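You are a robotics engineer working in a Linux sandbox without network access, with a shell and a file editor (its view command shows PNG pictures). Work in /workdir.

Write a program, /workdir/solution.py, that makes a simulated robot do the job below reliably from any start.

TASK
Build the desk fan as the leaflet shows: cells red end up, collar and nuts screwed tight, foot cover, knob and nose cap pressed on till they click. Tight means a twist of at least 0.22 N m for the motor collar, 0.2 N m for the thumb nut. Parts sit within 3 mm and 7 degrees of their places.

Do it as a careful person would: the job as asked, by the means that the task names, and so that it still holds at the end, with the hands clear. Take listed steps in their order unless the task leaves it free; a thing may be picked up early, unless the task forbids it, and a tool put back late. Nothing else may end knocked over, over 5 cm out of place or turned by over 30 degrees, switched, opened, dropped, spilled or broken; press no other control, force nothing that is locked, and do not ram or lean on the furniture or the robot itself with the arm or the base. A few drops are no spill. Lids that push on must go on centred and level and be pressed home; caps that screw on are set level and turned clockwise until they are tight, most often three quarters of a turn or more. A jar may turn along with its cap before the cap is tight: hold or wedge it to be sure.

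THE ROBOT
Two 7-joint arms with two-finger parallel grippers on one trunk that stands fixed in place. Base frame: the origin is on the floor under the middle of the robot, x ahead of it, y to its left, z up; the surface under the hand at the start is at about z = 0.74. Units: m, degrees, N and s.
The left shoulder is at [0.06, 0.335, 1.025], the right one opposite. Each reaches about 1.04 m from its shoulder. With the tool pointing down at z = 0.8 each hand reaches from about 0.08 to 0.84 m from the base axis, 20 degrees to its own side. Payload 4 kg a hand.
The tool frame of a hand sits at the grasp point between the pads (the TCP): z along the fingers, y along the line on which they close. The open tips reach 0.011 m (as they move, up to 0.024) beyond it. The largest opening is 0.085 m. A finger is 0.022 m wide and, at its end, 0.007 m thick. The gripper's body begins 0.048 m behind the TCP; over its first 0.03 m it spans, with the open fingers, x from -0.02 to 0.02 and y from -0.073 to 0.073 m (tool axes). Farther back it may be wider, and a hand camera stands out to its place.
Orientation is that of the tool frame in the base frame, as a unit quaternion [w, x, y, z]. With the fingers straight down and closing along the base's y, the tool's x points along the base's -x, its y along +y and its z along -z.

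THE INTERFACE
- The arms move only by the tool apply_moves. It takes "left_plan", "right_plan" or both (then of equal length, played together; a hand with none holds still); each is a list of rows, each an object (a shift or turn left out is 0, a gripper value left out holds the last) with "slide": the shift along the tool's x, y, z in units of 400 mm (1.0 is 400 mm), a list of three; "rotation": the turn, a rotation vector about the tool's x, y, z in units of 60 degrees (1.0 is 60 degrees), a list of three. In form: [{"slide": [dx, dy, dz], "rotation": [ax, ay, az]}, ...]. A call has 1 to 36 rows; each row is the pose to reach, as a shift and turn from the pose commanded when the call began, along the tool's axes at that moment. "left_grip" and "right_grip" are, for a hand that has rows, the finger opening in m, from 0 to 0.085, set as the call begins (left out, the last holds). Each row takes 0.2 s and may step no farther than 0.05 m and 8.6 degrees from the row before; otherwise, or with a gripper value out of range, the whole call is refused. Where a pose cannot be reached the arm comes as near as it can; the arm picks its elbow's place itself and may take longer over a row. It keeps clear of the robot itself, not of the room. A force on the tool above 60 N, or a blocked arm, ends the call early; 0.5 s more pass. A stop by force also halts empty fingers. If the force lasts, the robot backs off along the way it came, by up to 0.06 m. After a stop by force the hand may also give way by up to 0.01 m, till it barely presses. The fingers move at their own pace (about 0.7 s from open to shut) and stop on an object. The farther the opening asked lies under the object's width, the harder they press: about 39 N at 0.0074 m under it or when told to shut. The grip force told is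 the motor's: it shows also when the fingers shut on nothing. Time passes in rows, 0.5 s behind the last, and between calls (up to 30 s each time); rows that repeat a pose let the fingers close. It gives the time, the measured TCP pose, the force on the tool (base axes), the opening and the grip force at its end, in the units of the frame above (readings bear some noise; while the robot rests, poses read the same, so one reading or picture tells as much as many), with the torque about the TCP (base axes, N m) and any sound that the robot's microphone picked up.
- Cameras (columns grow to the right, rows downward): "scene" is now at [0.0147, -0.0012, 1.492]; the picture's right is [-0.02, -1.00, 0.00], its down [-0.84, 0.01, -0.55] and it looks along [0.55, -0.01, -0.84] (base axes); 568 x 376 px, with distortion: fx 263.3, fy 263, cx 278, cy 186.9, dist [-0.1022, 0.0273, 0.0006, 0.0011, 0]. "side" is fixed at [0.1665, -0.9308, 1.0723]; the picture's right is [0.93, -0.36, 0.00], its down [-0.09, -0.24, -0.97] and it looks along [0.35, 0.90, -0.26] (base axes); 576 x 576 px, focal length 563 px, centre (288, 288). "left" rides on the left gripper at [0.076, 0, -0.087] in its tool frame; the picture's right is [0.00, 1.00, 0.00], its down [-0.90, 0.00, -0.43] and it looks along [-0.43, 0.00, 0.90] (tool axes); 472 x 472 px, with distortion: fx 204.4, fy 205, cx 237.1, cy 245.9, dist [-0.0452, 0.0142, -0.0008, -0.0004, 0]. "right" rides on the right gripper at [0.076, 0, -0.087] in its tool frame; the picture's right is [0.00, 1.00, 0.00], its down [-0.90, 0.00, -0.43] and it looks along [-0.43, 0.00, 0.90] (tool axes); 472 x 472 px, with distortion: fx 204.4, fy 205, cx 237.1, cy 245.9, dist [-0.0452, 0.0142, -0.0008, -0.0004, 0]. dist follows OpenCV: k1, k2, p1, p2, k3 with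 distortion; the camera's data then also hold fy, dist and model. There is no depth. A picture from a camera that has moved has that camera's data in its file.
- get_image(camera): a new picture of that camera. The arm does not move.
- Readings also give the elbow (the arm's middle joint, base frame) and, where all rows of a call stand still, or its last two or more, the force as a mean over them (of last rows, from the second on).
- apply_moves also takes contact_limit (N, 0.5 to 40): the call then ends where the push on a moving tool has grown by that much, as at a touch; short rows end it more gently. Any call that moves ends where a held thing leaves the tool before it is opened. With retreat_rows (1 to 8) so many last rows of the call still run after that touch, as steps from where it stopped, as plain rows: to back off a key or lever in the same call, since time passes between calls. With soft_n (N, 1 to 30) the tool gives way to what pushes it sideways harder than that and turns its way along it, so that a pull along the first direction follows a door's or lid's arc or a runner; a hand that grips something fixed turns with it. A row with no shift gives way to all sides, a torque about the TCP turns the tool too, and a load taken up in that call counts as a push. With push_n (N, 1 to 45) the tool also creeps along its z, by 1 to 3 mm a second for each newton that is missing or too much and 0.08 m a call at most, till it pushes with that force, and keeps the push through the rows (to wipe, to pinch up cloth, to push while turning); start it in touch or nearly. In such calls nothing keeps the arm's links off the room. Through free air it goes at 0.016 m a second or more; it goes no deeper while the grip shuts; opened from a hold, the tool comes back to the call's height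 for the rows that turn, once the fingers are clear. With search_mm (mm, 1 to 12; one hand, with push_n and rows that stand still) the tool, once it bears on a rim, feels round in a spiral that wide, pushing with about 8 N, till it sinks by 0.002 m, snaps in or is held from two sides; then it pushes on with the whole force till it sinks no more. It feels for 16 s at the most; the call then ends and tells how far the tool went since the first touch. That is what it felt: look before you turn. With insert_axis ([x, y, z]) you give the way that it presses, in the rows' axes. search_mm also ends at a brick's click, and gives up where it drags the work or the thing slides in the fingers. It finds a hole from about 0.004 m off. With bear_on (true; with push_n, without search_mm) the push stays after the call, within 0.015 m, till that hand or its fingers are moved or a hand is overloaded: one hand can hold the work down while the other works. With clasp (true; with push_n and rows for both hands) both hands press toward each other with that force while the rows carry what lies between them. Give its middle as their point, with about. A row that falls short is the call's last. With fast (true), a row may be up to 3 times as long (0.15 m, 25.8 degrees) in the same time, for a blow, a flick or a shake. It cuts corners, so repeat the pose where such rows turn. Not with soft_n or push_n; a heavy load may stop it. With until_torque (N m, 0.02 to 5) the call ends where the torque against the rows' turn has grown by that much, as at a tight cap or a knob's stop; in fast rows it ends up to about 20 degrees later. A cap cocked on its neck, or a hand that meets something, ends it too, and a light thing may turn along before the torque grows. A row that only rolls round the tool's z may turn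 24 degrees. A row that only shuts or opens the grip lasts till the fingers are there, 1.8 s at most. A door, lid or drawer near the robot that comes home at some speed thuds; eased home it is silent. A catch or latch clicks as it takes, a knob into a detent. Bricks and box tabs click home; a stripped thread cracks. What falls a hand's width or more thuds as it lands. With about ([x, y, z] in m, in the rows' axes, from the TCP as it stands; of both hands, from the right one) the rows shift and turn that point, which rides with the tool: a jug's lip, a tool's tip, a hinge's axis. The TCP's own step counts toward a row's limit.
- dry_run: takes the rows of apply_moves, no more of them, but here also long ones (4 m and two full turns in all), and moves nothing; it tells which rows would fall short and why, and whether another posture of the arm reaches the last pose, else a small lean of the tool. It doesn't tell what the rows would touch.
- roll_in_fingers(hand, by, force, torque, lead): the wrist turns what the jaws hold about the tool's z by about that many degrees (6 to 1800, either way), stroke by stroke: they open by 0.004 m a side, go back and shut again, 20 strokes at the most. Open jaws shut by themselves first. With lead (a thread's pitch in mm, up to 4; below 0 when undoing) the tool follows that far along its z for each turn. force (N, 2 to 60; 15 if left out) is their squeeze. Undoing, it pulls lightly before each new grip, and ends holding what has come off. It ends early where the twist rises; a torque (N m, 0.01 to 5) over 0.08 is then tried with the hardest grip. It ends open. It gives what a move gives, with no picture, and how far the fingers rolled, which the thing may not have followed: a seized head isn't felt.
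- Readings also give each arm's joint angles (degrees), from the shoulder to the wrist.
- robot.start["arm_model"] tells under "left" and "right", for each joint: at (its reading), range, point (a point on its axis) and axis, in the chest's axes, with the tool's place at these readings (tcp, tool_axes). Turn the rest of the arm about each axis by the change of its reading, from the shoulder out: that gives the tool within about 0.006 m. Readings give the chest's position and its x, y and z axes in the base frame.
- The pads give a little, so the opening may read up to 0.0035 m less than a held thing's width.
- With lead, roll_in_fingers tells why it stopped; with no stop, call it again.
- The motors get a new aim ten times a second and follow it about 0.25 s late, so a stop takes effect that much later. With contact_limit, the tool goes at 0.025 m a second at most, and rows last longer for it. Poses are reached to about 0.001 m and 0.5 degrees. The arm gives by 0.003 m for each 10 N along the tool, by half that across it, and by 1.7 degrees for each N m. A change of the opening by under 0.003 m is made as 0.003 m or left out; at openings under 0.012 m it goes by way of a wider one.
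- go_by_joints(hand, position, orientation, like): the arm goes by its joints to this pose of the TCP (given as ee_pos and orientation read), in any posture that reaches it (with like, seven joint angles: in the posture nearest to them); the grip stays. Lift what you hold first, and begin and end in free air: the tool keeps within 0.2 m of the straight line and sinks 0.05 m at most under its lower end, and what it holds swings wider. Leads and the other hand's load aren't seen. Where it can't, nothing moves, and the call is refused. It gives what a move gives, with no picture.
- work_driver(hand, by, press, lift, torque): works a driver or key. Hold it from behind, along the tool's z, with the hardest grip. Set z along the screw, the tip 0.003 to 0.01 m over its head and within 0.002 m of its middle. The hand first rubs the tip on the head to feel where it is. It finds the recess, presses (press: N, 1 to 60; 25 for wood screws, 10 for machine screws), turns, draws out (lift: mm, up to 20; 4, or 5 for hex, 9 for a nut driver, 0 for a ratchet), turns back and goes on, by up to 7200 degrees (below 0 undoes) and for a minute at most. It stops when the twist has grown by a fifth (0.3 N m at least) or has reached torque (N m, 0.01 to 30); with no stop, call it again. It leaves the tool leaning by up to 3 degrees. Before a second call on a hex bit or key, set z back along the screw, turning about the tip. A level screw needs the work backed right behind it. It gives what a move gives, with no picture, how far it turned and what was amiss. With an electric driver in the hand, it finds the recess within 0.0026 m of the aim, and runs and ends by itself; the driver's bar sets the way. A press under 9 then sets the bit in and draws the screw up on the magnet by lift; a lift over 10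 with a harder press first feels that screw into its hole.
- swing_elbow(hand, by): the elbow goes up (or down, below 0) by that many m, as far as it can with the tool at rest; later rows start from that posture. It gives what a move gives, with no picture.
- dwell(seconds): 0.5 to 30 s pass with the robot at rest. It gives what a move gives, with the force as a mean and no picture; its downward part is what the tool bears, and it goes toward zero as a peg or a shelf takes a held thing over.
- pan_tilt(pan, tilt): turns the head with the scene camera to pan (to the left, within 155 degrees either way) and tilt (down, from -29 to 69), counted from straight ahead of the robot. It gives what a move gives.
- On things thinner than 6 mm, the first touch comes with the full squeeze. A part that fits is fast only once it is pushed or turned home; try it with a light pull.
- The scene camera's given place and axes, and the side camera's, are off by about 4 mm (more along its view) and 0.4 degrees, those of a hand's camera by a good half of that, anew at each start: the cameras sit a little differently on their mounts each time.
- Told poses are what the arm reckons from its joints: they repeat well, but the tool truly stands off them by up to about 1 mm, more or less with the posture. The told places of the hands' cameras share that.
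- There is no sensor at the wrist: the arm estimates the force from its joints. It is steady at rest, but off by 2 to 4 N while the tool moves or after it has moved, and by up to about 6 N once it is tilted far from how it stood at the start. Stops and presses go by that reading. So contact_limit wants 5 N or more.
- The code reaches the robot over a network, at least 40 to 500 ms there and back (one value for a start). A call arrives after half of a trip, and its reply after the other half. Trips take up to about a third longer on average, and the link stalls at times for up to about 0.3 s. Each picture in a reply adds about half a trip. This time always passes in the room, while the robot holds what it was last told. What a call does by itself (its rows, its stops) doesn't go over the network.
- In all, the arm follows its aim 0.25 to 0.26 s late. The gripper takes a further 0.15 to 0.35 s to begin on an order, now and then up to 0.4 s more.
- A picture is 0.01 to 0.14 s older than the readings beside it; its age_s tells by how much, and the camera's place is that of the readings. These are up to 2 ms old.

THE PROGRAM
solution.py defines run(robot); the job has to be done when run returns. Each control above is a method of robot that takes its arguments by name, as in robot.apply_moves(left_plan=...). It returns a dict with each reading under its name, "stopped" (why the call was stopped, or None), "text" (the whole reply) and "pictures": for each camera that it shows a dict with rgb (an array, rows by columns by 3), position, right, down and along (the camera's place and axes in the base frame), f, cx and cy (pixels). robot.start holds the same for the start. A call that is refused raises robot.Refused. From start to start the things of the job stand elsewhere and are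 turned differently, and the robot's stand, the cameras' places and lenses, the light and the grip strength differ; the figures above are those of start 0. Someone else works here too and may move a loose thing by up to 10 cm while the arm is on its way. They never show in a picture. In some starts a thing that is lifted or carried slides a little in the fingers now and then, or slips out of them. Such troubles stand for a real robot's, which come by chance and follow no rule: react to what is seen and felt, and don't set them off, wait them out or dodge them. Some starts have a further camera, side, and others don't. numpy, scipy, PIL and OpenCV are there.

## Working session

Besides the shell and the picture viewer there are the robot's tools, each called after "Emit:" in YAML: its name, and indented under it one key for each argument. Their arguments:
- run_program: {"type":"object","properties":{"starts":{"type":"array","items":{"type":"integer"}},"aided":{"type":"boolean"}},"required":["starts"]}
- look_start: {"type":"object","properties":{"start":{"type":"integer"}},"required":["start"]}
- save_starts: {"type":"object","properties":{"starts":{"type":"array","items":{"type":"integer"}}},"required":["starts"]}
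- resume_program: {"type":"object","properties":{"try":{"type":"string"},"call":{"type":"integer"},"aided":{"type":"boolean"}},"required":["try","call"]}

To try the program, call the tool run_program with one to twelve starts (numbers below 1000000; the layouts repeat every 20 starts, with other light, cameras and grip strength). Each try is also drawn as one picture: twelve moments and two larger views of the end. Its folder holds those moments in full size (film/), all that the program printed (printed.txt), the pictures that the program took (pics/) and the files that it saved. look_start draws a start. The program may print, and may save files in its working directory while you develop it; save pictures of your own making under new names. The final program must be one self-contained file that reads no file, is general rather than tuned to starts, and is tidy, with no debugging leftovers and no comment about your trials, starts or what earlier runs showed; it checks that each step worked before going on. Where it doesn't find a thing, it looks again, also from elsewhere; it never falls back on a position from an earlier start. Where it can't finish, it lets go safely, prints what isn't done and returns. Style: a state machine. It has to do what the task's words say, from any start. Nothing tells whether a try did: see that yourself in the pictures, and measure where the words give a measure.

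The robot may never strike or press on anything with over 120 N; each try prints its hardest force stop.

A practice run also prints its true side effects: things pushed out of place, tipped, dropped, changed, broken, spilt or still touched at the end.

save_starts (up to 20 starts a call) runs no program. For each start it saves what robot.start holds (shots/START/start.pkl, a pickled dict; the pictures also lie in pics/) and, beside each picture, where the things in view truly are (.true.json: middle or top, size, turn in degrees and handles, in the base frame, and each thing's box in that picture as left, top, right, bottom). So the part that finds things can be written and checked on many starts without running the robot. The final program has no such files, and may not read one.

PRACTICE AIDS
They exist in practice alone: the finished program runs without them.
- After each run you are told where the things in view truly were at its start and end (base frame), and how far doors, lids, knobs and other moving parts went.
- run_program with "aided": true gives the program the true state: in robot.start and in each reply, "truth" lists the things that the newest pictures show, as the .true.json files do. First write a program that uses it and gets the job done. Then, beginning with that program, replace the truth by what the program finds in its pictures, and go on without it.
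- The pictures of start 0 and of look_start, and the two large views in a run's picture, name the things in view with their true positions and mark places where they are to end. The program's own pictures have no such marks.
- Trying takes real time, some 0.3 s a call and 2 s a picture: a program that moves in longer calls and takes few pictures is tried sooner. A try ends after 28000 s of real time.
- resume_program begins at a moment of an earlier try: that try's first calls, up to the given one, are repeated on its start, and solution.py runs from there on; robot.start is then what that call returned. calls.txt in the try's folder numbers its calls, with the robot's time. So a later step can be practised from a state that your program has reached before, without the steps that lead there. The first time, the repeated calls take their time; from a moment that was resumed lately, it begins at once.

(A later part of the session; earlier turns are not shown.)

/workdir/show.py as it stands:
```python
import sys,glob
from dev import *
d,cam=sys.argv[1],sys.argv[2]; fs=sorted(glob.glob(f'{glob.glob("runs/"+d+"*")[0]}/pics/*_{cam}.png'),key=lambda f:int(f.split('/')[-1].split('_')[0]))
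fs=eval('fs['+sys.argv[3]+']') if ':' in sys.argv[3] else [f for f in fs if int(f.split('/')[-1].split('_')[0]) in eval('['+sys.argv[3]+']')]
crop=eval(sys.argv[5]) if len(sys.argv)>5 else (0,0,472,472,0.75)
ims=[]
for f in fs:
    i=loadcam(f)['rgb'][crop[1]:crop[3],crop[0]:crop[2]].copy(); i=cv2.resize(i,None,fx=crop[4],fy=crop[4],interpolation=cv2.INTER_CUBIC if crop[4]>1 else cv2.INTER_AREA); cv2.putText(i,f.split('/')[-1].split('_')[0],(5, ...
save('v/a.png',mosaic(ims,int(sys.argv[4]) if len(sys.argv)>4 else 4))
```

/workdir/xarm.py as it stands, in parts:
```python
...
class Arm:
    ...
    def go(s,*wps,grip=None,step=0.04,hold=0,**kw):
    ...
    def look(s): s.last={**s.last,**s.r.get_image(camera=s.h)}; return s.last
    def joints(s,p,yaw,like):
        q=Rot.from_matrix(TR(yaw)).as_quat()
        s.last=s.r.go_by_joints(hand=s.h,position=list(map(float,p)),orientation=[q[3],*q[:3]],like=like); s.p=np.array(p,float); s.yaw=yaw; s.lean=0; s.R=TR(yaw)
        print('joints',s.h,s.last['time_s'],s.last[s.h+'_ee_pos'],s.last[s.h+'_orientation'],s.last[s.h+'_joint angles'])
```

View /workdir/start0/pics/000_scene.png

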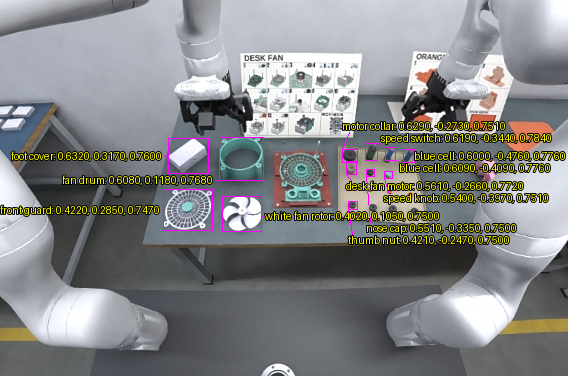

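```bash
cd /workdir && ls runs/002_start0/pics runs/008_start1/pics | head -120; ls v
```

```text
runs/002_start0/pics:
000_left.json
000_left.png
000_right.json
000_right.png
000_scene.json
000_scene.png
000_side.json
000_side.png
003_left.json
003_left.png
006_left.json
006_left.png
008_left.json
008_left.png
010_left.json
010_left.png
012_left.json
012_left.png
015_left.json
015_left.png
017_left.json
017_left.png
019_left.json
019_left.png
022_left.json
022_left.png
025_left.json
025_left.png
028_left.json
028_left.png
030_left.json
030_left.png
032_left.json
032_left.png
035_left.json
035_left.png
037_left.json
037_left.png
039_left.json
039_left.png
042_left.json
042_left.png
044_left.json
044_left.png
048_right.json
048_right.png
050_right.json
050_right.png
052_right.json
052_right.png
055_right.json
055_right.png
057_right.json
057_right.png
059_right.json
059_right.png
060_side.json
060_side.png
061_scene.json
061_scene.png

runs/008_start1/pics:
000_left.json
000_left.png
000_right.json
000_right.png
000_scene.json
000_scene.png
000_side.json
000_side.png
004_left.json
004_left.png
010_right.json
010_right.png
013_right.json
013_right.png
016_right.json
016_right.png
018_right.json
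018_right.png
021_right.json
021_right.png
023_right.json
023_right.png
027_right.json
027_right.png
029_right.json
029_right.png
032_right.json
032_right.png
037_right.json
037_right.png
039_right.json
039_right.png
043_right.json
043_right.png
045_right.json
045_right.png
048_right.json
048_right.png
053_right.json
053_right.png
055_right.json
055_right.png
059_right.json
059_right.png
061_right.json
061_right.png
064_right.json
064_right.png
069_right.json
069_right.png
071_right.json
071_right.png
075_right.json
075_right.png
077_right.json
077_right.png
079_right.json
a.png
b.png
c.png
d.png
e.png
m0.png
m1.png
s1.png
s2.png
s9.png
```

```bash
cd /workdir && python show.py 002 left 0:19 5 "(0,0,472,472,0.6)" && cp v/a.png v/b.png && python show.py 002 left "3,6,8" 3 "(0,0,472,472,1.3)"
```

```text
(no output)
```

View /workdir/v/b.png

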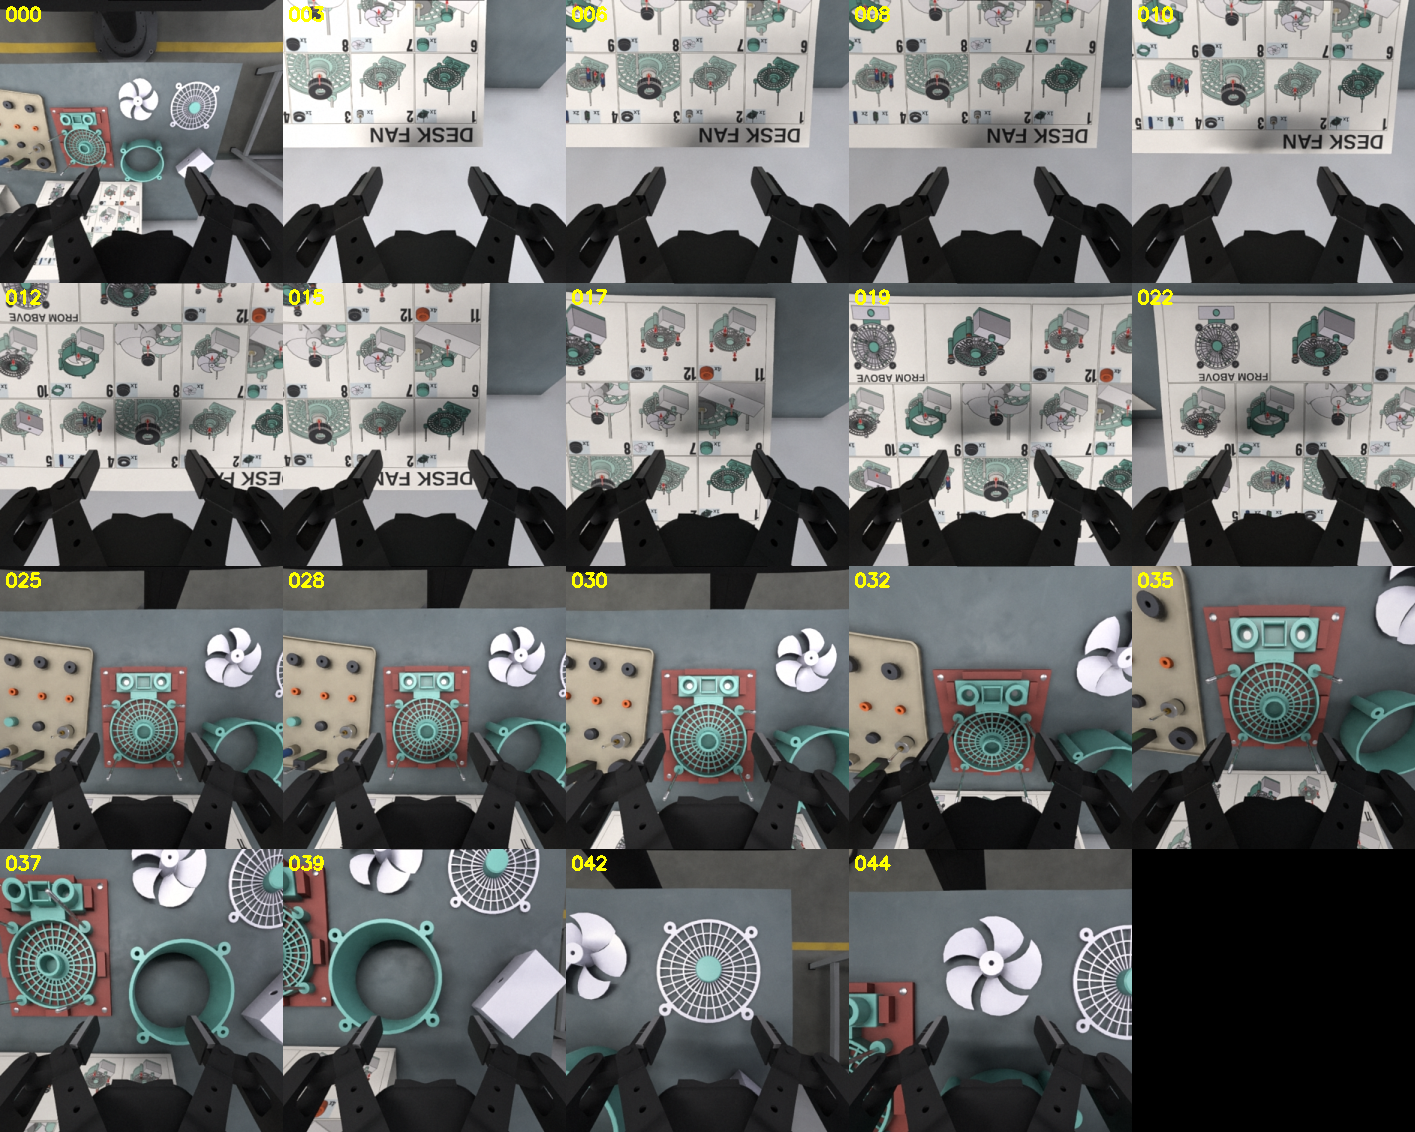

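```bash
cd /workdir && grep -h "!" runs/00[4-8]*/printed.txt | cut -c1-330 | sort | uniq | head -30; cat runs/004_start0/calls.txt | head -20; python - <<'E'
import json,pickle,numpy as np
for s in range(20):
    T=json.load(open(f'shots/{s}/pics/000_scene.true.json'))['things']; st=pickle.load(open(f'shots/{s}/start.pkl','rb'))
    g=lambda n:[t for t in T if t['name']==n]
    c=g('foot cover'); d=g('fan drum')
    print(s,[ (t['centre'][:2],t['yaw']) for t in c],[t['centre'][:2] for t in d],st['left_ee_pos'],st['right_ee_pos'],list(st['pictures']))
E
```

```text
   ! right [ 0.46  -0.085  0.878] [-2.  -0.8 -4. ] None None [8.3, 37.2, -35.6, 96.3, 24.8, 54.4, -53.1]
   ! right [ 0.46  -0.085  0.881] [0.1 0.3 0.4] stopped in row 10 (right hand): the held thing left the tool; the commanded pose is now the measured one thud [7.4, 37.5, -37.9, 95.2, 26.6, 56.6, -54.6]
   ! right [ 0.46  -0.085  0.889] [  38.7 -164.9   -0.3] stopped in row 4 (right hand): the held thing left the tool; the commanded pose is now the measured one None [-14.9, 34.1, -38.2, 99.2, 25.0, 55.4, -33.2]
   ! right [ 0.49  -0.305  0.958] [-15.5 -25.7  39.5] None None [-37.7, 72.5, -120.7, 94.1, 68.0, 117.4, 175.6]
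   ! right [ 0.49  -0.305  0.958] [-42.2 -19.6  59.6] None None [-38.5, 69.4, -122.2, 96.1, 63.1, 117.4, 175.5]
   ! right [ 0.501 -0.26   0.809] [-0.1  0.1 14.3] stopped in row 5 (right hand): the force on the tool passed its limit at 60 N (the readings are from after the stop); the commanded pose is now the measured one None [-13.0, 40.1, -33.5, 102.7, 29.2, 46.6, -35.0]
   ! right [ 0.514 -0.183  0.878] [-2.5 -0.3 -6. ] None None [-5.8, 39.0, -37.2, 94.3, 26.2, 56.1, -40.1]
   ! right [ 0.514 -0.183  0.879] [ 0.3  0.5 -0.9] stopped in row 12 (right hand): the held thing left the tool; the commanded pose is now the measured one thud [-5.0, 38.6, -37.1, 93.3, 26.5, 57.4, -40.8]
   ! right [ 0.528 -0.305  0.958] [-81.9 -21.5  62.7] None None [-38.9, 69.0, -122.5, 96.0, 62.6, 117.6, 175.4]
   ! right [ 0.559 -0.087  0.923] [  72.2 -322.     0.5] stopped in row 5 (right hand): the held thing left the tool; the commanded pose is now the measured one None [-23.0, 45.6, -31.5, 67.2, 22.9, 73.0, -7.1]
   ! right [ 0.564 -0.335  0.836] [-0.1 -0.3 -4.2] None None [-20.3, 44.6, -32.9, 90.7, 28.3, 53.5, -26.2]
   ! right [ 0.568 -0.138  0.878] [-2.9  0.   6.8] None None [10.8, 40.6, -15.7, 80.0, 9.7, 60.6, -27.8]
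   ! right [ 0.57  -0.263  0.768] [ 1.5 -0.6  4.9] None None [-9.5, 50.6, -29.0, 90.6, 31.4, 47.2, -32.7]
   ! right [ 0.57  -0.263  0.768] [1.2 0.4 4.3] None None [-10.2, 50.8, -30.2, 90.9, 32.5, 47.1, -33.5]
   ! right [ 0.6   -0.386  0.768] [ 1.2 -0.7  5.1] None None [-23.6, 54.1, -32.3, 83.8, 33.7, 52.0, -19.1]
   ! right [ 0.6   -0.386  0.768] [ 2.  -1.   5.9] None None [-23.7, 53.9, -32.1, 84.0, 33.3, 51.5, -18.7]
   ! right [ 0.6   -0.386  0.768] [1.1 0.4 4.1] None None [-23.0, 53.8, -31.6, 84.5, 33.8, 51.1, -19.7]
   ! right [ 0.601 -0.387  0.774] [-0.9  0.6 -4.9] None None [-23.9, 54.4, -32.3, 84.4, 33.7, 51.1, -18.9]
   ! right [ 0.613 -0.184  0.878] [-0.9  0.6 -4.4] None None [7.3, 45.2, -13.8, 72.7, 10.4, 63.6, -21.8]
   ! right [ 0.613 -0.184  0.923] [ 140.7 -304.1  -11.9] None None [-13.0, 73.8, -8.8, 2.3, 8.8, 103.5, 13.0]
   ! right [ 0.62  -0.451  0.87 ] [-2.2  2.6 -9.2] None None [-19.1, 46.1, -13.7, 73.3, 11.3, 62.5, 3.8]
   ! right [ 0.646 -0.233  0.768] [0.9 0.6 4.1] None None [0.5, 56.2, -18.5, 71.9, 19.7, 54.7, -22.8]
   ! right [ 0.646 -0.233  0.798] [-1.1 -1.6 -4.3] None None [-0.5, 54.4, -19.0, 71.3, 17.6, 57.2, -20.5]
   ! right [ 0.66  -0.403  0.768] [ 1.8 -3.1  9.1] None None [-13.7, 56.2, -13.1, 69.1, 13.1, 55.7, -1.5]
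   ! right [ 0.66  -0.403  0.768] [ 8.3  1.7 25.2] None None [-11.4, 54.1, -11.8, 70.3, 15.0, 54.3, -3.8]
   ! right [ 0.66  -0.403  0.768] [10.6 -2.6 25.3] stopped in row 1 (right hand): the force on the tool passed its limit at 75 N (the readings are from after the stop); the commanded pose is now the measured one None [-10.1, 53.8, -10.2, 70.4, 15.3, 54.0, -5.4]
   ! right [ 0.66  -0.403  0.789] [3.9 0.  9.7] None None [-13.0, 54.3, -13.3, 68.6, 13.8, 57.6, -2.2]
   ! right [ 0.755 -0.489  0.843] [-2.   0.9 72. ] None None [-13.0, 73.6, -8.8, 1.9, 8.8, 104.0, 13.0]
   ! right [ 0.756 -0.351  0.768] [ 1.6 -1.2  6.4] None None [-4.7, 70.3, -11.1, 36.1, 11.3, 74.0, -2.1]
   ! right [ 0.756 -0.351  0.768] [0.5 0.  5.8] None None [-4.7, 70.2, -10.8, 36.3, 10.6, 73.9, -2.2]
1 2.2 s apply_moves
2 5.2 s apply_moves
3 8.4 s apply_moves
4 9.4 s apply_moves
5 10.4 s apply_moves
6 12.0 s dwell
7 13.5 s apply_moves
8 14.5 s apply_moves
9 15.5 s apply_moves
10 17.6 s apply_moves
11 18.8 s dwell
12 20.9 s apply_moves
13 22.0 s dwell
14 24.2 s apply_moves
15 25.3 s dwell
16 26.9 s apply_moves
17 27.9 s apply_moves
18 28.8 s apply_moves
19 29.6 s apply_moves
20 29.7 s get_image
0 [([0.632, 0.317], -42.0)] [[0.608, 0.118]] [0.4443, 0.1189, 1.0693] [0.496, -0.3834, 1.0315] ['scene', 'right', 'left', 'side']
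1 [([0.77, 0.33], -146.0)] [[0.624, 0.117]] [0.4481, 0.1017, 1.0573] [0.5334, -0.4487, 1.0158] ['scene', 'right', 'left', 'side']
2 [([0.563, 0.272], -93.0)] [[0.58, 0.087]] [0.4537, 0.0762, 1.0533] [0.5257, -0.4486, 0.993] ['scene', 'right', 'left', 'side']
3 [([0.678, 0.355], -168.0)] [[0.742, 0.152]] [0.4362, 0.1439, 1.0891] [0.4738, -0.2669, 1.0317] ['scene', 'right', 'left', 'side']
4 [([0.769, 0.304], 110.0)] [[0.659, 0.116]] [0.4428, 0.1247, 1.046] [0.5551, -0.4209, 1.027] ['scene', 'right', 'left', 'side']
5 [([0.662, 0.337], -147.0)] [[0.649, 0.169]] [0.4384, 0.1388, 1.0786] [0.5316, -0.3326, 0.9965] ['scene', 'right', 'left', 'side']
6 [([0.765, 0.275], 89.0)] [[0.745, 0.107]] [0.455, 0.0672, 1.0861] [0.4754, -0.2647, 1.0332] ['scene', 'right', 'left', 'side']
7 [([0.758, 0.249], 12.0)] [[0.686, 0.007]] [0.455, 0.0661, 1.0936] [0.4376, -0.3213, 1.0825] ['scene', 'right', 'left', 'side']
8 [([0.718, 0.262], -10.0)] [[0.662, 0.102]] [0.4544, 0.0737, 1.0577] [0.4454, -0.313, 1.0688] ['scene', 'right', 'left', 'side']
9 [([0.714, 0.179], -48.0)] [[0.623, 0.013]] [0.5417, -0.0357, 1.0633] [0.4706, -0.5871, 1.0064] ['scene', 'right', 'left', 'side']
10 [([0.902, 0.246], -172.0)] [[0.71, 0.098]] [0.3756, 0.0214, 1.0413] [0.5032, -0.3738, 0.9869] ['scene', 'right', 'left', 'side']
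11 [([0.875, 0.366], -132.0)] [[0.709, 0.208]] [0.4891, 0.2368, 1.0154] [0.5017, -0.209, 1.0155] ['scene', 'right', 'left', 'side']
12 [([0.672, 0.16], -154.0)] [[0.516, 0.068]] [0.3765, 0.0013, 1.0522] [0.4487, -0.3664, 1.0658] ['scene', 'right', 'left', 'side']
13 [([0.744, 0.182], 0.0)] [[0.66, 0.007]] [0.4592, 0.028, 0.9848] [0.4858, -0.4654, 1.0311] ['scene', 'right', 'left', 'side']
14 [([0.875, 0.233], 26.0)] [[0.718, 0.062]] [0.4531, 0.0783, 1.0848] [0.4614, -0.3448, 1.0409] ['scene', 'right', 'left', 'side']
15 [([0.751, 0.347], 61.0)] [[0.775, 0.174]] [0.4413, 0.1295, 1.0771] [0.4577, -0.2931, 1.0689] ['scene', 'right', 'left', 'side']
16 [([0.742, 0.163], -162.0)] [[0.688, 0.009]] [0.3761, -0.014, 1.0348] [0.4649, -0.421, 1.0582] ['scene', 'right', 'left', 'side']
17 [([0.75, 0.346], -75.0)] [[0.586, 0.174]] [0.4477, 0.105, 1.0645] [0.4692, -0.2744, 1.0494] ['scene', 'right', 'left', 'side']
18 [([0.617, 0.203], -113.0)] [[0.607, 0.009]] [0.5427, -0.0386, 1.0788] [0.4756, -0.4089, 1.0151] ['scene', 'right', 'left', 'side']
19 [([0.773, 0.293], -125.0)] [[0.672, 0.123]] [0.5356, 0.0933, 0.9853] [0.4519, -0.3017, 1.0739] ['scene', 'right', 'left', 'side']
```

```bash
cd /workdir && cat > e7.py <<'E'
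def run(robot):
    l=Arm(robot,'left'); a=Arm(robot,'right')
    T={t['name']:t for t in robot.start['truth']}
    l.joints([0.35,0.5,1.05],190,[0,20,0,80,0,80,0]); a.joints([0.35,-0.55,1.05],170,[0,20,0,80,0,80,0])
    r=robot.pan_tilt(pan=-8,tilt=48); print(r['text'][:300]); robot.get_image(camera='scene')
    for rows in ([{'slide':[0.3,0,0]}],[{'slide':[0.3,0,0]},{'slide':[1.5,0,0]}],[{'rotation':[0,0,2.9]},{'rotation':[0,0,3.4]}]):
        r=robot.dry_run(left_plan=rows); print({k:v for k,v in r.items() if k!='pictures'})
    c=np.array(T['foot cover']['centre']); c[2]=0.76
    for off,yaw,lean in (((-0.076,0,0.12),180,0),((-0.076,0.1,0.1),180,0),((-0.076,-0.1,0.12),180,0),((-0.16,0,0.06),180,35),((0.0,0,0.1),180,0)):
        l.go(([*l.p[:2],0.9],),(c+off,yaw,lean),hold=2); l.look()
    l.go(([0.5,0.3,0.95],180,0))
    for n in ('white fan rotor','front guard','fan drum'):
        c=np.array(T[n]['centre'])
        for off in ((-0.076,0,0.11),(-0.076,0.12,0.09)):
            l.go((c+off,180,0),hold=2); l.look()
    c=np.array(T['white fan rotor']['centre']); l.go((c+[-0.1,0,0.1],180,30),(c+[-0.1,0,0.03],180,50),hold=2); l.look()
E
cat xarm.py e7.py > solution.py
```

```text
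(no output)
```

Emit:
run_program:
  starts: [0,1,5]
  aided: true

```text
start 0: the program ran to its end; ended at 51 s after 32 calls; force stops 0; side effects: none; picture: runs/010_start0/film.png
truly, at the start (base frame, m): desk fan motor middle [0.561, -0.266, 0.772], turned -100.0 degrees; blue cell middle [0.609, -0.409, 0.776], turned -93.0 degrees; blue cell middle [0.6, -0.476, 0.776], turned -101.0 degrees; speed switch middle [0.619, -0.344, 0.784], turned -99.0 degrees; white fan rotor middle [0.402, 0.105, 0.75], turned -71.0 degrees; fan drum middle [0.608, 0.118, 0.768], turned -87.0 degrees; front guard middle [0.422, 0.285, 0.747], turned -93.0 degrees; orange bush middle [0.488, -0.257, 0.748], turned -96.0 degrees; orange bush middle [0.481, -0.32, 0.748], turned -95.0 degrees; orange bush middle [0.471, -0.387, 0.748], turned -99.0 degrees; orange bush middle [0.458, -0.457, 0.748], turned -99.0 degrees; motor collar middle [0.629, -0.273, 0.751], turned -99.0 degrees; foot cover middle [0.632, 0.317, 0.76], turned -42.0 degrees; speed knob middle [0.54, -0.397, 0.751], turned -104.0 degrees; nose cap middle [0.551, -0.335, 0.75], turned -93.0 degrees; thumb nut middle [0.421, -0.247, 0.75], turned -93.0 degrees
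truly, at the end (base frame, m): desk fan motor middle [0.561, -0.266, 0.772], turned -100.0 degrees; blue cell middle [0.609, -0.409, 0.776], turned -93.0 degrees; blue cell middle [0.6, -0.476, 0.776], turned -101.0 degrees; speed switch middle [0.619, -0.344, 0.784], turned -99.0 degrees; white fan rotor middle [0.402, 0.105, 0.75], turned -71.0 degrees; fan drum middle [0.608, 0.118, 0.768], turned -87.0 degrees; front guard middle [0.422, 0.285, 0.747], turned -93.0 degrees; orange bush middle [0.488, -0.257, 0.748], turned -96.0 degrees; orange bush middle [0.481, -0.32, 0.748], turned -95.0 degrees; orange bush middle [0.471, -0.387, 0.748], turned -99.0 degrees; orange bush middle [0.458, -0.457, 0.748], turned -99.0 degrees; motor collar middle [0.629, -0.273, 0.751], turned -99.0 degrees; foot cover middle [0.632, 0.317, 0.76], turned -42.0 degrees; speed knob middle [0.54, -0.397, 0.751], turned -104.0 degrees; nose cap middle [0.551, -0.335, 0.75], turned -93.0 degrees; thumb nut middle [0.421, -0.247, 0.75], turned -93.0 degrees
44, 0.757]}]}
{'stopped': None, 'text': 'every row is in reach', 'every row is in reach': '', 'truth': [{'name': 'desk fan motor', 'centre': [0.561, -0.266, 0.772], 'size': [0.028, 0.028, 0.056], 'yaw': -100.0, 'tilt': 0, 'foot_top_z': [0.744, 0.8]}, {'name': 'blue cell', 'centre': [0.609, -0.409, 0.776], 'size': [0.018, 0.018, 0.065], 'yaw': -93.0, 'tilt': 0, 'foot_top_z': [0.744, 0.809]}, {'name': 'blue cell', 'centre': [0.6, -0.476, 0.776], 'size': [0.018, 0.018, 0.065], 'yaw': -101.0, 'tilt': 0, 'foot_top_z': [0.744, 0.809]}, {'name': 'speed switch', 'centre': [0.619, -0.344, 0.784], 'size': [0.024, 0.02, 0.08], 'yaw': -99.0, 'tilt': 0, 'foot_top_z': [0.744, 0.824]}, {'name': 'white fan rotor', 'centre': [0.402, 0.105, 0.75], 'size':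 [0.122, 0.116, 0.021], 'yaw': -71.0, 'tilt': 0, 'foot_top_z': [0.74, 0.761]}, {'name': 'fan drum', 'centre': [0.608, 0.118, 0.768], 'size': [0.15, 0.15, 0.056], 'yaw': -87.0, 'tilt': 0, 'foot_top_z': [0.74, 0.796]}, {'name': 'front guard', 'centre': [0.422, 0.285, 0.747], 'size': [0.15, 0.15, 0.014], 'yaw': -93.0, 'tilt': 0, 'foot_top_z': [0.74, 0.754]}, {'name': 'orange bush', 'centre': [0.488, -0.257, 0.748], 'size': [0.016, 0.014, 0.008], 'yaw': -96.0, 'tilt': 0, 'foot_top_z': [0.744, 0.752]}, {'name': 'orange bush', 'centre': [0.481, -0.32, 0.748], 'size': [0.016, 0.014, 0.008], 'yaw': -95.0, 'tilt': 0, 'foot_top_z': [0.744, 0.752]}, {'name': 'orange bush', 'centre': [0.471, -0.387, 0.748], 'size': [0.016, 0.014, 0.008], 'yaw': -99.0, 'tilt': 0, 'foot_top_z': [0.744, 0.752]}, {'name': 'orange bush', 'centre': [0.458, -0.457, 0.748], 'size': [0.016, 0.014, 0.008], 'yaw': -99.0, 'tilt': 0, 'foot_top_z': [0.744, 0.752]}, {'name': 'motor collar', 'centre': [0.629, -0.273, 0.751], 'size': [0.048, 0.048, 0.015], 'yaw': -99.0, 'tilt': 0, 'foot_top_z': [0.744, 0.759]}, {'name': 'foot cover', 'centre': [0.632, 0.317, 0.76], 'size': [0.116, 0.04, 0.069], 'yaw': -42.0, 'tilt': 90, 'foot_top_z': [0.74, 0.78]}, {'name': 'speed knob', 'centre': [0.54, -0.397, 0.751], 'size': [0.022, 0.022, 0.014], 'yaw': -104.0, 'tilt': 0, 'foot_top_z': [0.744, 0.758]}, {'name': 'nose cap', 'centre': [0.551, -0.335, 0.75], 'size': [0.024, 0.024, 0.013], 'yaw': -93.0, 'tilt': 0, 'foot_top_z': [0.744, 0.757]}, {'name': 'thumb nut', 'centre': [0.421, -0.247, 0.75], 'size': [0.025, 0.025, 0.013], 'yaw': -93.0, 'tilt': 0, 'foot_top_z': [0.744, 0.757]}]}
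   ! left [0.302 0.105 0.78 ] [ 0.7 -1.6 58.6] None None [114.0, 35.4, 59.1, 145.0, 9.4, -0.5, -74.1]

start 1: the program ran to its end; ended at 56 s after 32 calls; force stops 0; side effects: none; picture: runs/010_start1/film.png
truly, at the start (base frame, m): desk fan motor middle [0.574, -0.31, 0.772], turned -93.0 degrees; blue cell middle [0.64, -0.446, 0.776], turned -86.0 degrees; blue cell middle [0.639, -0.514, 0.776], turned -94.0 degrees; speed switch middle [0.642, -0.38, 0.784], turned -92.0 degrees; white fan rotor middle [0.444, 0.117, 0.75], turned -114.0 degrees; fan drum middle [0.624, 0.117, 0.768], turned -97.0 degrees; front guard middle [0.517, 0.305, 0.747], turned 3.0 degrees; orange bush middle [0.501, -0.309, 0.748], turned -89.0 degrees; orange bush middle [0.502, -0.373, 0.748], turned -87.0 degrees; orange bush middle [0.5, -0.441, 0.748], turned -92.0 degrees; orange bush middle [0.496, -0.511, 0.748], turned -92.0 degrees; motor collar middle [0.643, -0.308, 0.751], turned -92.0 degrees; foot cover middle [0.77, 0.33, 0.76], turned -146.0 degrees; speed knob middle [0.57, -0.442, 0.751], turned -97.0 degrees; nose cap middle [0.573, -0.379, 0.75], turned -86.0 degrees; thumb nut middle [0.433, -0.308, 0.75], turned -86.0 degrees
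truly, at the end (base frame, m): desk fan motor middle [0.574, -0.31, 0.772], turned -93.0 degrees; blue cell middle [0.64, -0.446, 0.776], turned -86.0 degrees; blue cell middle [0.639, -0.514, 0.776], turned -94.0 degrees; speed switch middle [0.642, -0.38, 0.784], turned -92.0 degrees; white fan rotor middle [0.444, 0.117, 0.75], turned -114.0 degrees; fan drum middle [0.624, 0.117, 0.768], turned -97.0 degrees; front guard middle [0.517, 0.305, 0.747], turned 3.0 degrees; orange bush middle [0.501, -0.309, 0.748], turned -89.0 degrees; orange bush middle [0.502, -0.373, 0.748], turned -87.0 degrees; orange bush middle [0.5, -0.441, 0.748], turned -92.0 degrees; orange bush middle [0.496, -0.511, 0.748], turned -92.0 degrees; motor collar middle [0.643, -0.308, 0.751], turned -92.0 degrees; foot cover middle [0.77, 0.33, 0.76], turned -146.0 degrees; speed knob middle [0.57, -0.442, 0.751], turned -97.0 degrees; nose cap middle [0.573, -0.379, 0.75], turned -86.0 degrees; thumb nut middle [0.433, -0.308, 0.75], turned -86.0 degrees
: [0.744, 0.757]}]}
{'stopped': None, 'text': 'every row is in reach', 'every row is in reach': '', 'truth': [{'name': 'desk fan motor', 'centre': [0.574, -0.31, 0.772], 'size': [0.028, 0.028, 0.056], 'yaw': -93.0, 'tilt': 0, 'foot_top_z': [0.744, 0.8]}, {'name': 'blue cell', 'centre': [0.64, -0.446, 0.776], 'size': [0.018, 0.018, 0.065], 'yaw': -86.0, 'tilt': 0, 'foot_top_z': [0.744, 0.809]}, {'name': 'blue cell', 'centre': [0.639, -0.514, 0.776], 'size': [0.018, 0.018, 0.065], 'yaw': -94.0, 'tilt': 0, 'foot_top_z': [0.744, 0.809]}, {'name': 'speed switch', 'centre': [0.642, -0.38, 0.784], 'size': [0.024, 0.02, 0.08], 'yaw': -92.0, 'tilt': 0, 'foot_top_z': [0.744, 0.824]}, {'name': 'white fan rotor', 'centre': [0.444, 0.117, 0.75], 'size':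 [0.122, 0.116, 0.021], 'yaw': -114.0, 'tilt': 0, 'foot_top_z': [0.74, 0.761]}, {'name': 'fan drum', 'centre': [0.624, 0.117, 0.768], 'size': [0.15, 0.15, 0.056], 'yaw': -97.0, 'tilt': 0, 'foot_top_z': [0.74, 0.796]}, {'name': 'front guard', 'centre': [0.517, 0.305, 0.747], 'size': [0.15, 0.15, 0.014], 'yaw': 3.0, 'tilt': 0, 'foot_top_z': [0.74, 0.754]}, {'name': 'orange bush', 'centre': [0.501, -0.309, 0.748], 'size': [0.016, 0.014, 0.008], 'yaw': -89.0, 'tilt': 0, 'foot_top_z': [0.744, 0.752]}, {'name': 'orange bush', 'centre': [0.502, -0.373, 0.748], 'size': [0.016, 0.014, 0.008], 'yaw': -87.0, 'tilt': 0, 'foot_top_z': [0.744, 0.752]}, {'name': 'orange bush', 'centre': [0.5, -0.441, 0.748], 'size': [0.016, 0.014, 0.008], 'yaw': -92.0, 'tilt': 0, 'foot_top_z': [0.744, 0.752]}, {'name': 'orange bush', 'centre': [0.496, -0.511, 0.748], 'size': [0.016, 0.014, 0.008], 'yaw': -92.0, 'tilt': 0, 'foot_top_z': [0.744, 0.752]}, {'name': 'motor collar', 'centre': [0.643, -0.308, 0.751], 'size': [0.048, 0.048, 0.015], 'yaw': -92.0, 'tilt': 0, 'foot_top_z': [0.744, 0.759]}, {'name': 'foot cover', 'centre': [0.77, 0.33, 0.76], 'size': [0.116, 0.04, 0.069], 'yaw': -146.0, 'tilt': 90, 'foot_top_z': [0.74, 0.78]}, {'name': 'speed knob', 'centre': [0.57, -0.442, 0.751], 'size': [0.022, 0.022, 0.014], 'yaw': -97.0, 'tilt': 0, 'foot_top_z': [0.744, 0.758]}, {'name': 'nose cap', 'centre': [0.573, -0.379, 0.75], 'size': [0.024, 0.024, 0.013], 'yaw': -86.0, 'tilt': 0, 'foot_top_z': [0.744, 0.757]}, {'name': 'thumb nut', 'centre': [0.433, -0.308, 0.75], 'size': [0.025, 0.025, 0.013], 'yaw': -86.0, 'tilt': 0, 'foot_top_z': [0.744, 0.757]}]}
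   ! left [0.344 0.117 0.78 ] [-0.3 -0.4 57.4] None None [103.0, 35.6, 57.2, 144.7, 13.2, -6.1, -70.3]

start 5: the program ran to its end; ended at 54 s after 32 calls; force stops 0; side effects: none; picture: runs/010_start5/film.png
truly, at the start (base frame, m): desk fan motor middle [0.579, -0.246, 0.772], turned -84.0 degrees; blue cell middle [0.666, -0.369, 0.776], turned -76.0 degrees; blue cell middle [0.676, -0.436, 0.776], turned -85.0 degrees; speed switch middle [0.657, -0.304, 0.784], turned -83.0 degrees; white fan rotor middle [0.469, 0.157, 0.75], turned -107.0 degrees; fan drum middle [0.649, 0.169, 0.768], turned -87.0 degrees; front guard middle [0.503, 0.34, 0.747], turned -90.0 degrees; orange bush middle [0.506, -0.257, 0.748], turned -79.0 degrees; orange bush middle [0.518, -0.32, 0.748], turned -78.0 degrees; orange bush middle [0.527, -0.387, 0.748], turned -82.0 degrees; orange bush middle [0.535, -0.457, 0.748], turned -82.0 degrees; motor collar middle [0.646, -0.233, 0.751], turned -83.0 degrees; foot cover middle [0.662, 0.337, 0.76], turned -147.0 degrees; speed knob middle [0.596, -0.377, 0.751], turned -87.0 degrees; nose cap middle [0.589, -0.314, 0.75], turned -77.0 degrees; thumb nut middle [0.439, -0.267, 0.75], turned -76.0 degrees
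truly, at the end (base frame, m): desk fan motor middle [0.579, -0.246, 0.772], turned -84.0 degrees; blue cell middle [0.666, -0.369, 0.776], turned -76.0 degrees; blue cell middle [0.676, -0.436, 0.776], turned -85.0 degrees; speed switch middle [0.657, -0.304, 0.784], turned -83.0 degrees; white fan rotor middle [0.469, 0.157, 0.75], turned -107.0 degrees; fan drum middle [0.649, 0.169, 0.768], turned -87.0 degrees; front guard middle [0.503, 0.34, 0.747], turned -90.0 degrees; orange bush middle [0.506, -0.257, 0.748], turned -79.0 degrees; orange bush middle [0.518, -0.32, 0.748], turned -78.0 degrees; orange bush middle [0.527, -0.387, 0.748], turned -82.0 degrees; orange bush middle [0.535, -0.457, 0.748], turned -82.0 degrees; motor collar middle [0.646, -0.233, 0.751], turned -83.0 degrees; foot cover middle [0.662, 0.337, 0.76], turned -147.0 degrees; speed knob middle [0.596, -0.377, 0.751], turned -87.0 degrees; nose cap middle [0.589, -0.314, 0.75], turned -77.0 degrees; thumb nut middle [0.439, -0.267, 0.75], turned -76.0 degrees
4, 0.757]}]}
{'stopped': None, 'text': 'every row is in reach', 'every row is in reach': '', 'truth': [{'name': 'desk fan motor', 'centre': [0.579, -0.246, 0.772], 'size': [0.028, 0.028, 0.056], 'yaw': -84.0, 'tilt': 0, 'foot_top_z': [0.744, 0.8]}, {'name': 'blue cell', 'centre': [0.666, -0.369, 0.776], 'size': [0.018, 0.018, 0.065], 'yaw': -76.0, 'tilt': 0, 'foot_top_z': [0.744, 0.809]}, {'name': 'blue cell', 'centre': [0.676, -0.436, 0.776], 'size': [0.018, 0.018, 0.065], 'yaw': -85.0, 'tilt': 0, 'foot_top_z': [0.744, 0.809]}, {'name': 'speed switch', 'centre': [0.657, -0.304, 0.784], 'size': [0.024, 0.02, 0.08], 'yaw': -83.0, 'tilt': 0, 'foot_top_z': [0.744, 0.824]}, {'name': 'white fan rotor', 'centre': [0.469, 0.157, 0.75], 'size':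 [0.122, 0.116, 0.021], 'yaw': -107.0, 'tilt': 0, 'foot_top_z': [0.74, 0.761]}, {'name': 'fan drum', 'centre': [0.649, 0.169, 0.768], 'size': [0.15, 0.15, 0.056], 'yaw': -87.0, 'tilt': 0, 'foot_top_z': [0.74, 0.796]}, {'name': 'front guard', 'centre': [0.503, 0.34, 0.747], 'size': [0.15, 0.15, 0.014], 'yaw': -90.0, 'tilt': 0, 'foot_top_z': [0.74, 0.754]}, {'name': 'orange bush', 'centre': [0.506, -0.257, 0.748], 'size': [0.016, 0.014, 0.008], 'yaw': -79.0, 'tilt': 0, 'foot_top_z': [0.744, 0.752]}, {'name': 'orange bush', 'centre': [0.518, -0.32, 0.748], 'size': [0.016, 0.014, 0.008], 'yaw': -78.0, 'tilt': 0, 'foot_top_z': [0.744, 0.752]}, {'name': 'orange bush', 'centre': [0.527, -0.387, 0.748], 'size': [0.016, 0.014, 0.008], 'yaw': -82.0, 'tilt': 0, 'foot_top_z': [0.744, 0.752]}, {'name': 'orange bush', 'centre': [0.535, -0.457, 0.748], 'size': [0.016, 0.014, 0.008], 'yaw': -82.0, 'tilt': 0, 'foot_top_z': [0.744, 0.752]}, {'name': 'motor collar', 'centre': [0.646, -0.233, 0.751], 'size': [0.048, 0.048, 0.015], 'yaw': -83.0, 'tilt': 0, 'foot_top_z': [0.744, 0.759]}, {'name': 'foot cover', 'centre': [0.662, 0.337, 0.76], 'size': [0.116, 0.04, 0.069], 'yaw': -147.0, 'tilt': 90, 'foot_top_z': [0.74, 0.78]}, {'name': 'speed knob', 'centre': [0.596, -0.377, 0.751], 'size': [0.022, 0.022, 0.014], 'yaw': -87.0, 'tilt': 0, 'foot_top_z': [0.744, 0.758]}, {'name': 'nose cap', 'centre': [0.589, -0.314, 0.75], 'size': [0.024, 0.024, 0.013], 'yaw': -77.0, 'tilt': 0, 'foot_top_z': [0.744, 0.757]}, {'name': 'thumb nut', 'centre': [0.439, -0.267, 0.75], 'size': [0.025, 0.025, 0.013], 'yaw': -76.0, 'tilt': 0, 'foot_top_z': [0.744, 0.757]}]}
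   ! left [0.369 0.157 0.78 ] [-0.1 -0.4 70.7] None None [87.6, 26.0, 52.8, 144.9, 12.8, -4.6, -55.3]
```

```bash
cd /workdir && python - <<'E'
import re
for l in open('runs/010_start0/printed.txt'):
    print(re.sub(r"'truth'.*","",l.rstrip())[:700])
E
python show.py 010_start1 left 1:13 4 "(0,0,472,400,0.85)"; cp v/a.png v/b.png; python show.py 010_start5 left 1:6 3 "(100,30,400,330,1.5)"; ls runs/010_start1/pics | head -30
```

```text
joints left 6.6 [0.3495, 0.5003, 1.0499] [-0.001, 0.996, 0.087, 0.0] [-24.4, 4.3, 6.8, 101.4, -0.5, 74.3, 21.3]
joints right 16.5 [0.3498, -0.5498, 1.0505] [0.0, 0.996, -0.089, 0.001] [-26.1, 7.9, 13.1, 97.2, -1.9, 74.9, 29.3]
time_s: 17.7
left_ee_pos: [0.3496, 0.5001, 1.0499]
left_orientation: [-0.001, 0.996, 0.086, 0.0]
left_contact_force: [-0.6, -0.1, 1.0]
left_torque: [0.15, 0.04, -0.1]
left_grip_width: 0.0852
left_gripper_force: 0.2
left_joint angles: [-24.4, 4.3, 6.8, 101.4, -0.5, 74.3, 21.3]
left_elbow: [0.087, 0.3
{'stopped': None, 'text': 'every row is in reach', 'every row is in reach': '', 
{'stopped': None, 'text': 'left hand would fall short: row 2 (row 2: the arm is stretched; short by 0.272 m and 0.0 degrees; no clear posture reaches the last pose from here)', 'left hand would fall short': 'row 2 (row 2: the arm is stretched; short by 0.272 m and 0.0 degrees; no clear posture reaches the last pose from here)', 
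{'stopped': None, 'text': 'every row is in reach', 'every row is in reach': '', 
   ! left [0.302 0.105 0.78 ] [ 0.7 -1.6 58.6] None None [114.0, 35.4, 59.1, 145.0, 9.4, -0.5, -74.1]
000_left.json
000_left.png
000_right.json
000_right.png
000_scene.json
000_scene.png
000_side.json
000_side.png
006_scene.json
006_scene.png
011_left.json
011_left.png
014_left.json
014_left.png
017_left.json
017_left.png
019_left.json
019_left.png
022_left.json
022_left.png
026_left.json
026_left.png
028_left.json
028_left.png
030_left.json
030_left.png
033_left.json
033_left.png
035_left.json
035_left.png
```

View /workdir/v/b.png

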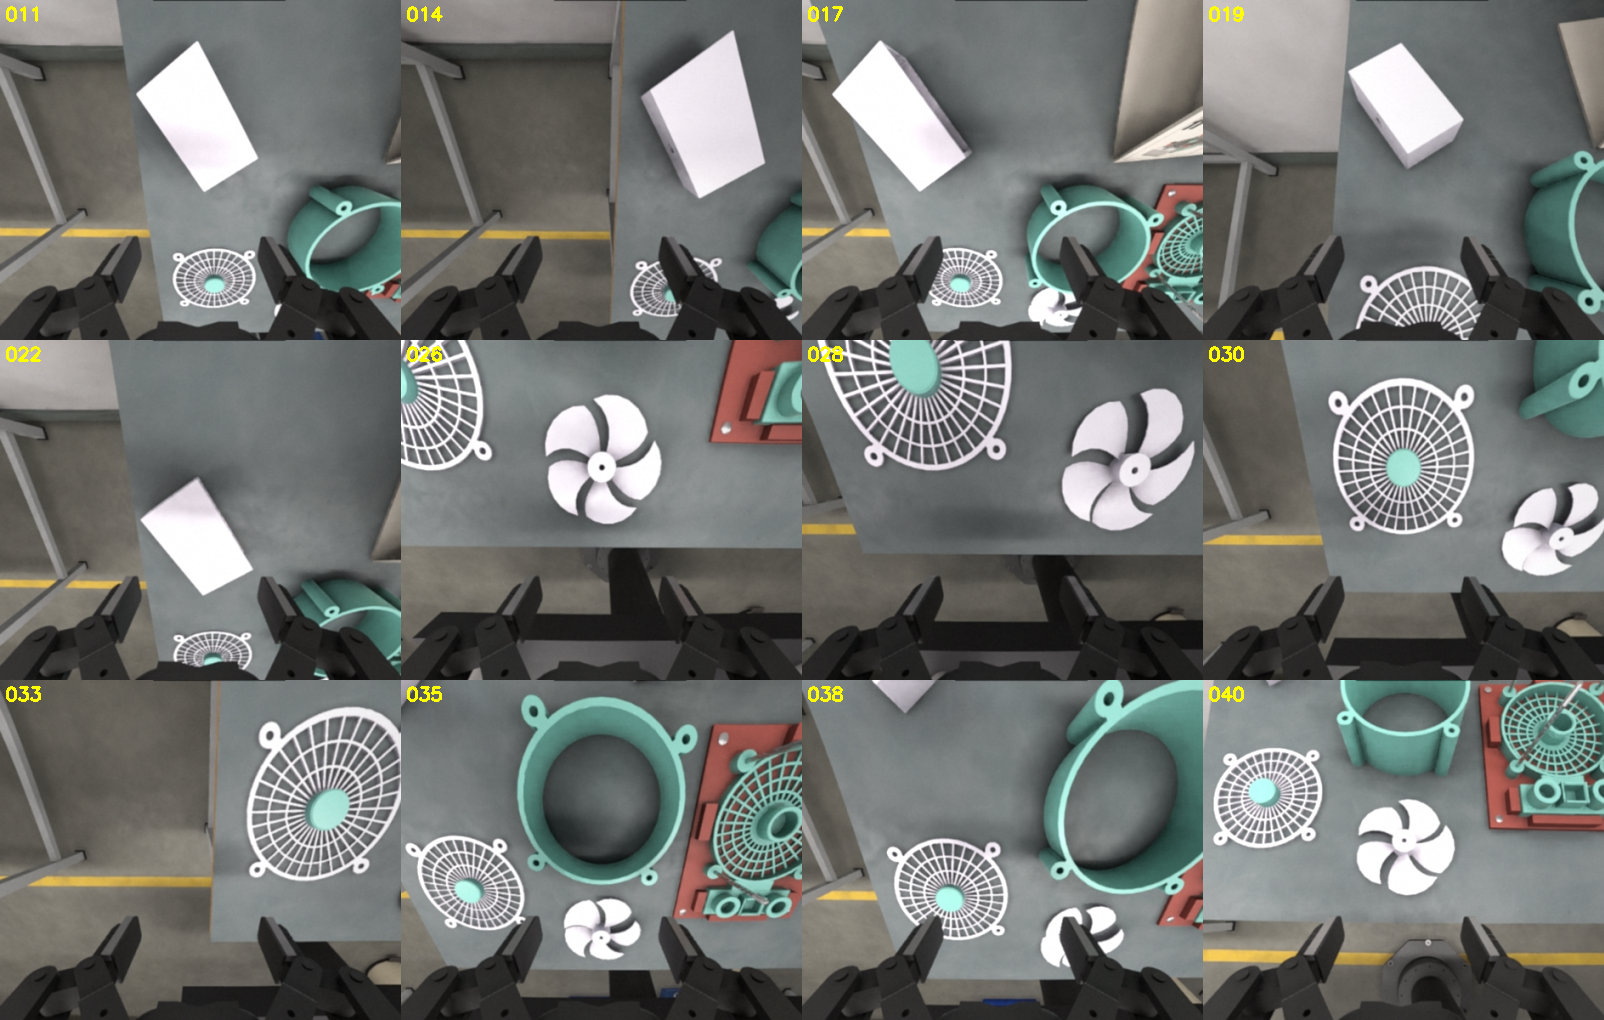

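```bash
cd /workdir && python show.py 010_start5 left 1:6 5 "(120,20,360,320,1.4)"; cp v/a.png v/b.png;  python show.py 010_start0 left 1:6 5 "(120,20,360,320,1.4)"; python - <<'E'
import cv2,numpy as np,glob
a=cv2.imread('v/a.png');b=cv2.imread('v/b.png'); c=np.hstack([cv2.imread(glob.glob(f'runs/010_start{s}/pics/006_scene.png')[0]) for s in (0,1,5)]); c=cv2.resize(c,(a.shape[1],int(c.shape[0]*a.shape[1]/c.shape[1])))
cv2.imwrite('v/b.png',np.vstack([b,a,c]))
E
```

```text
(no output)
```

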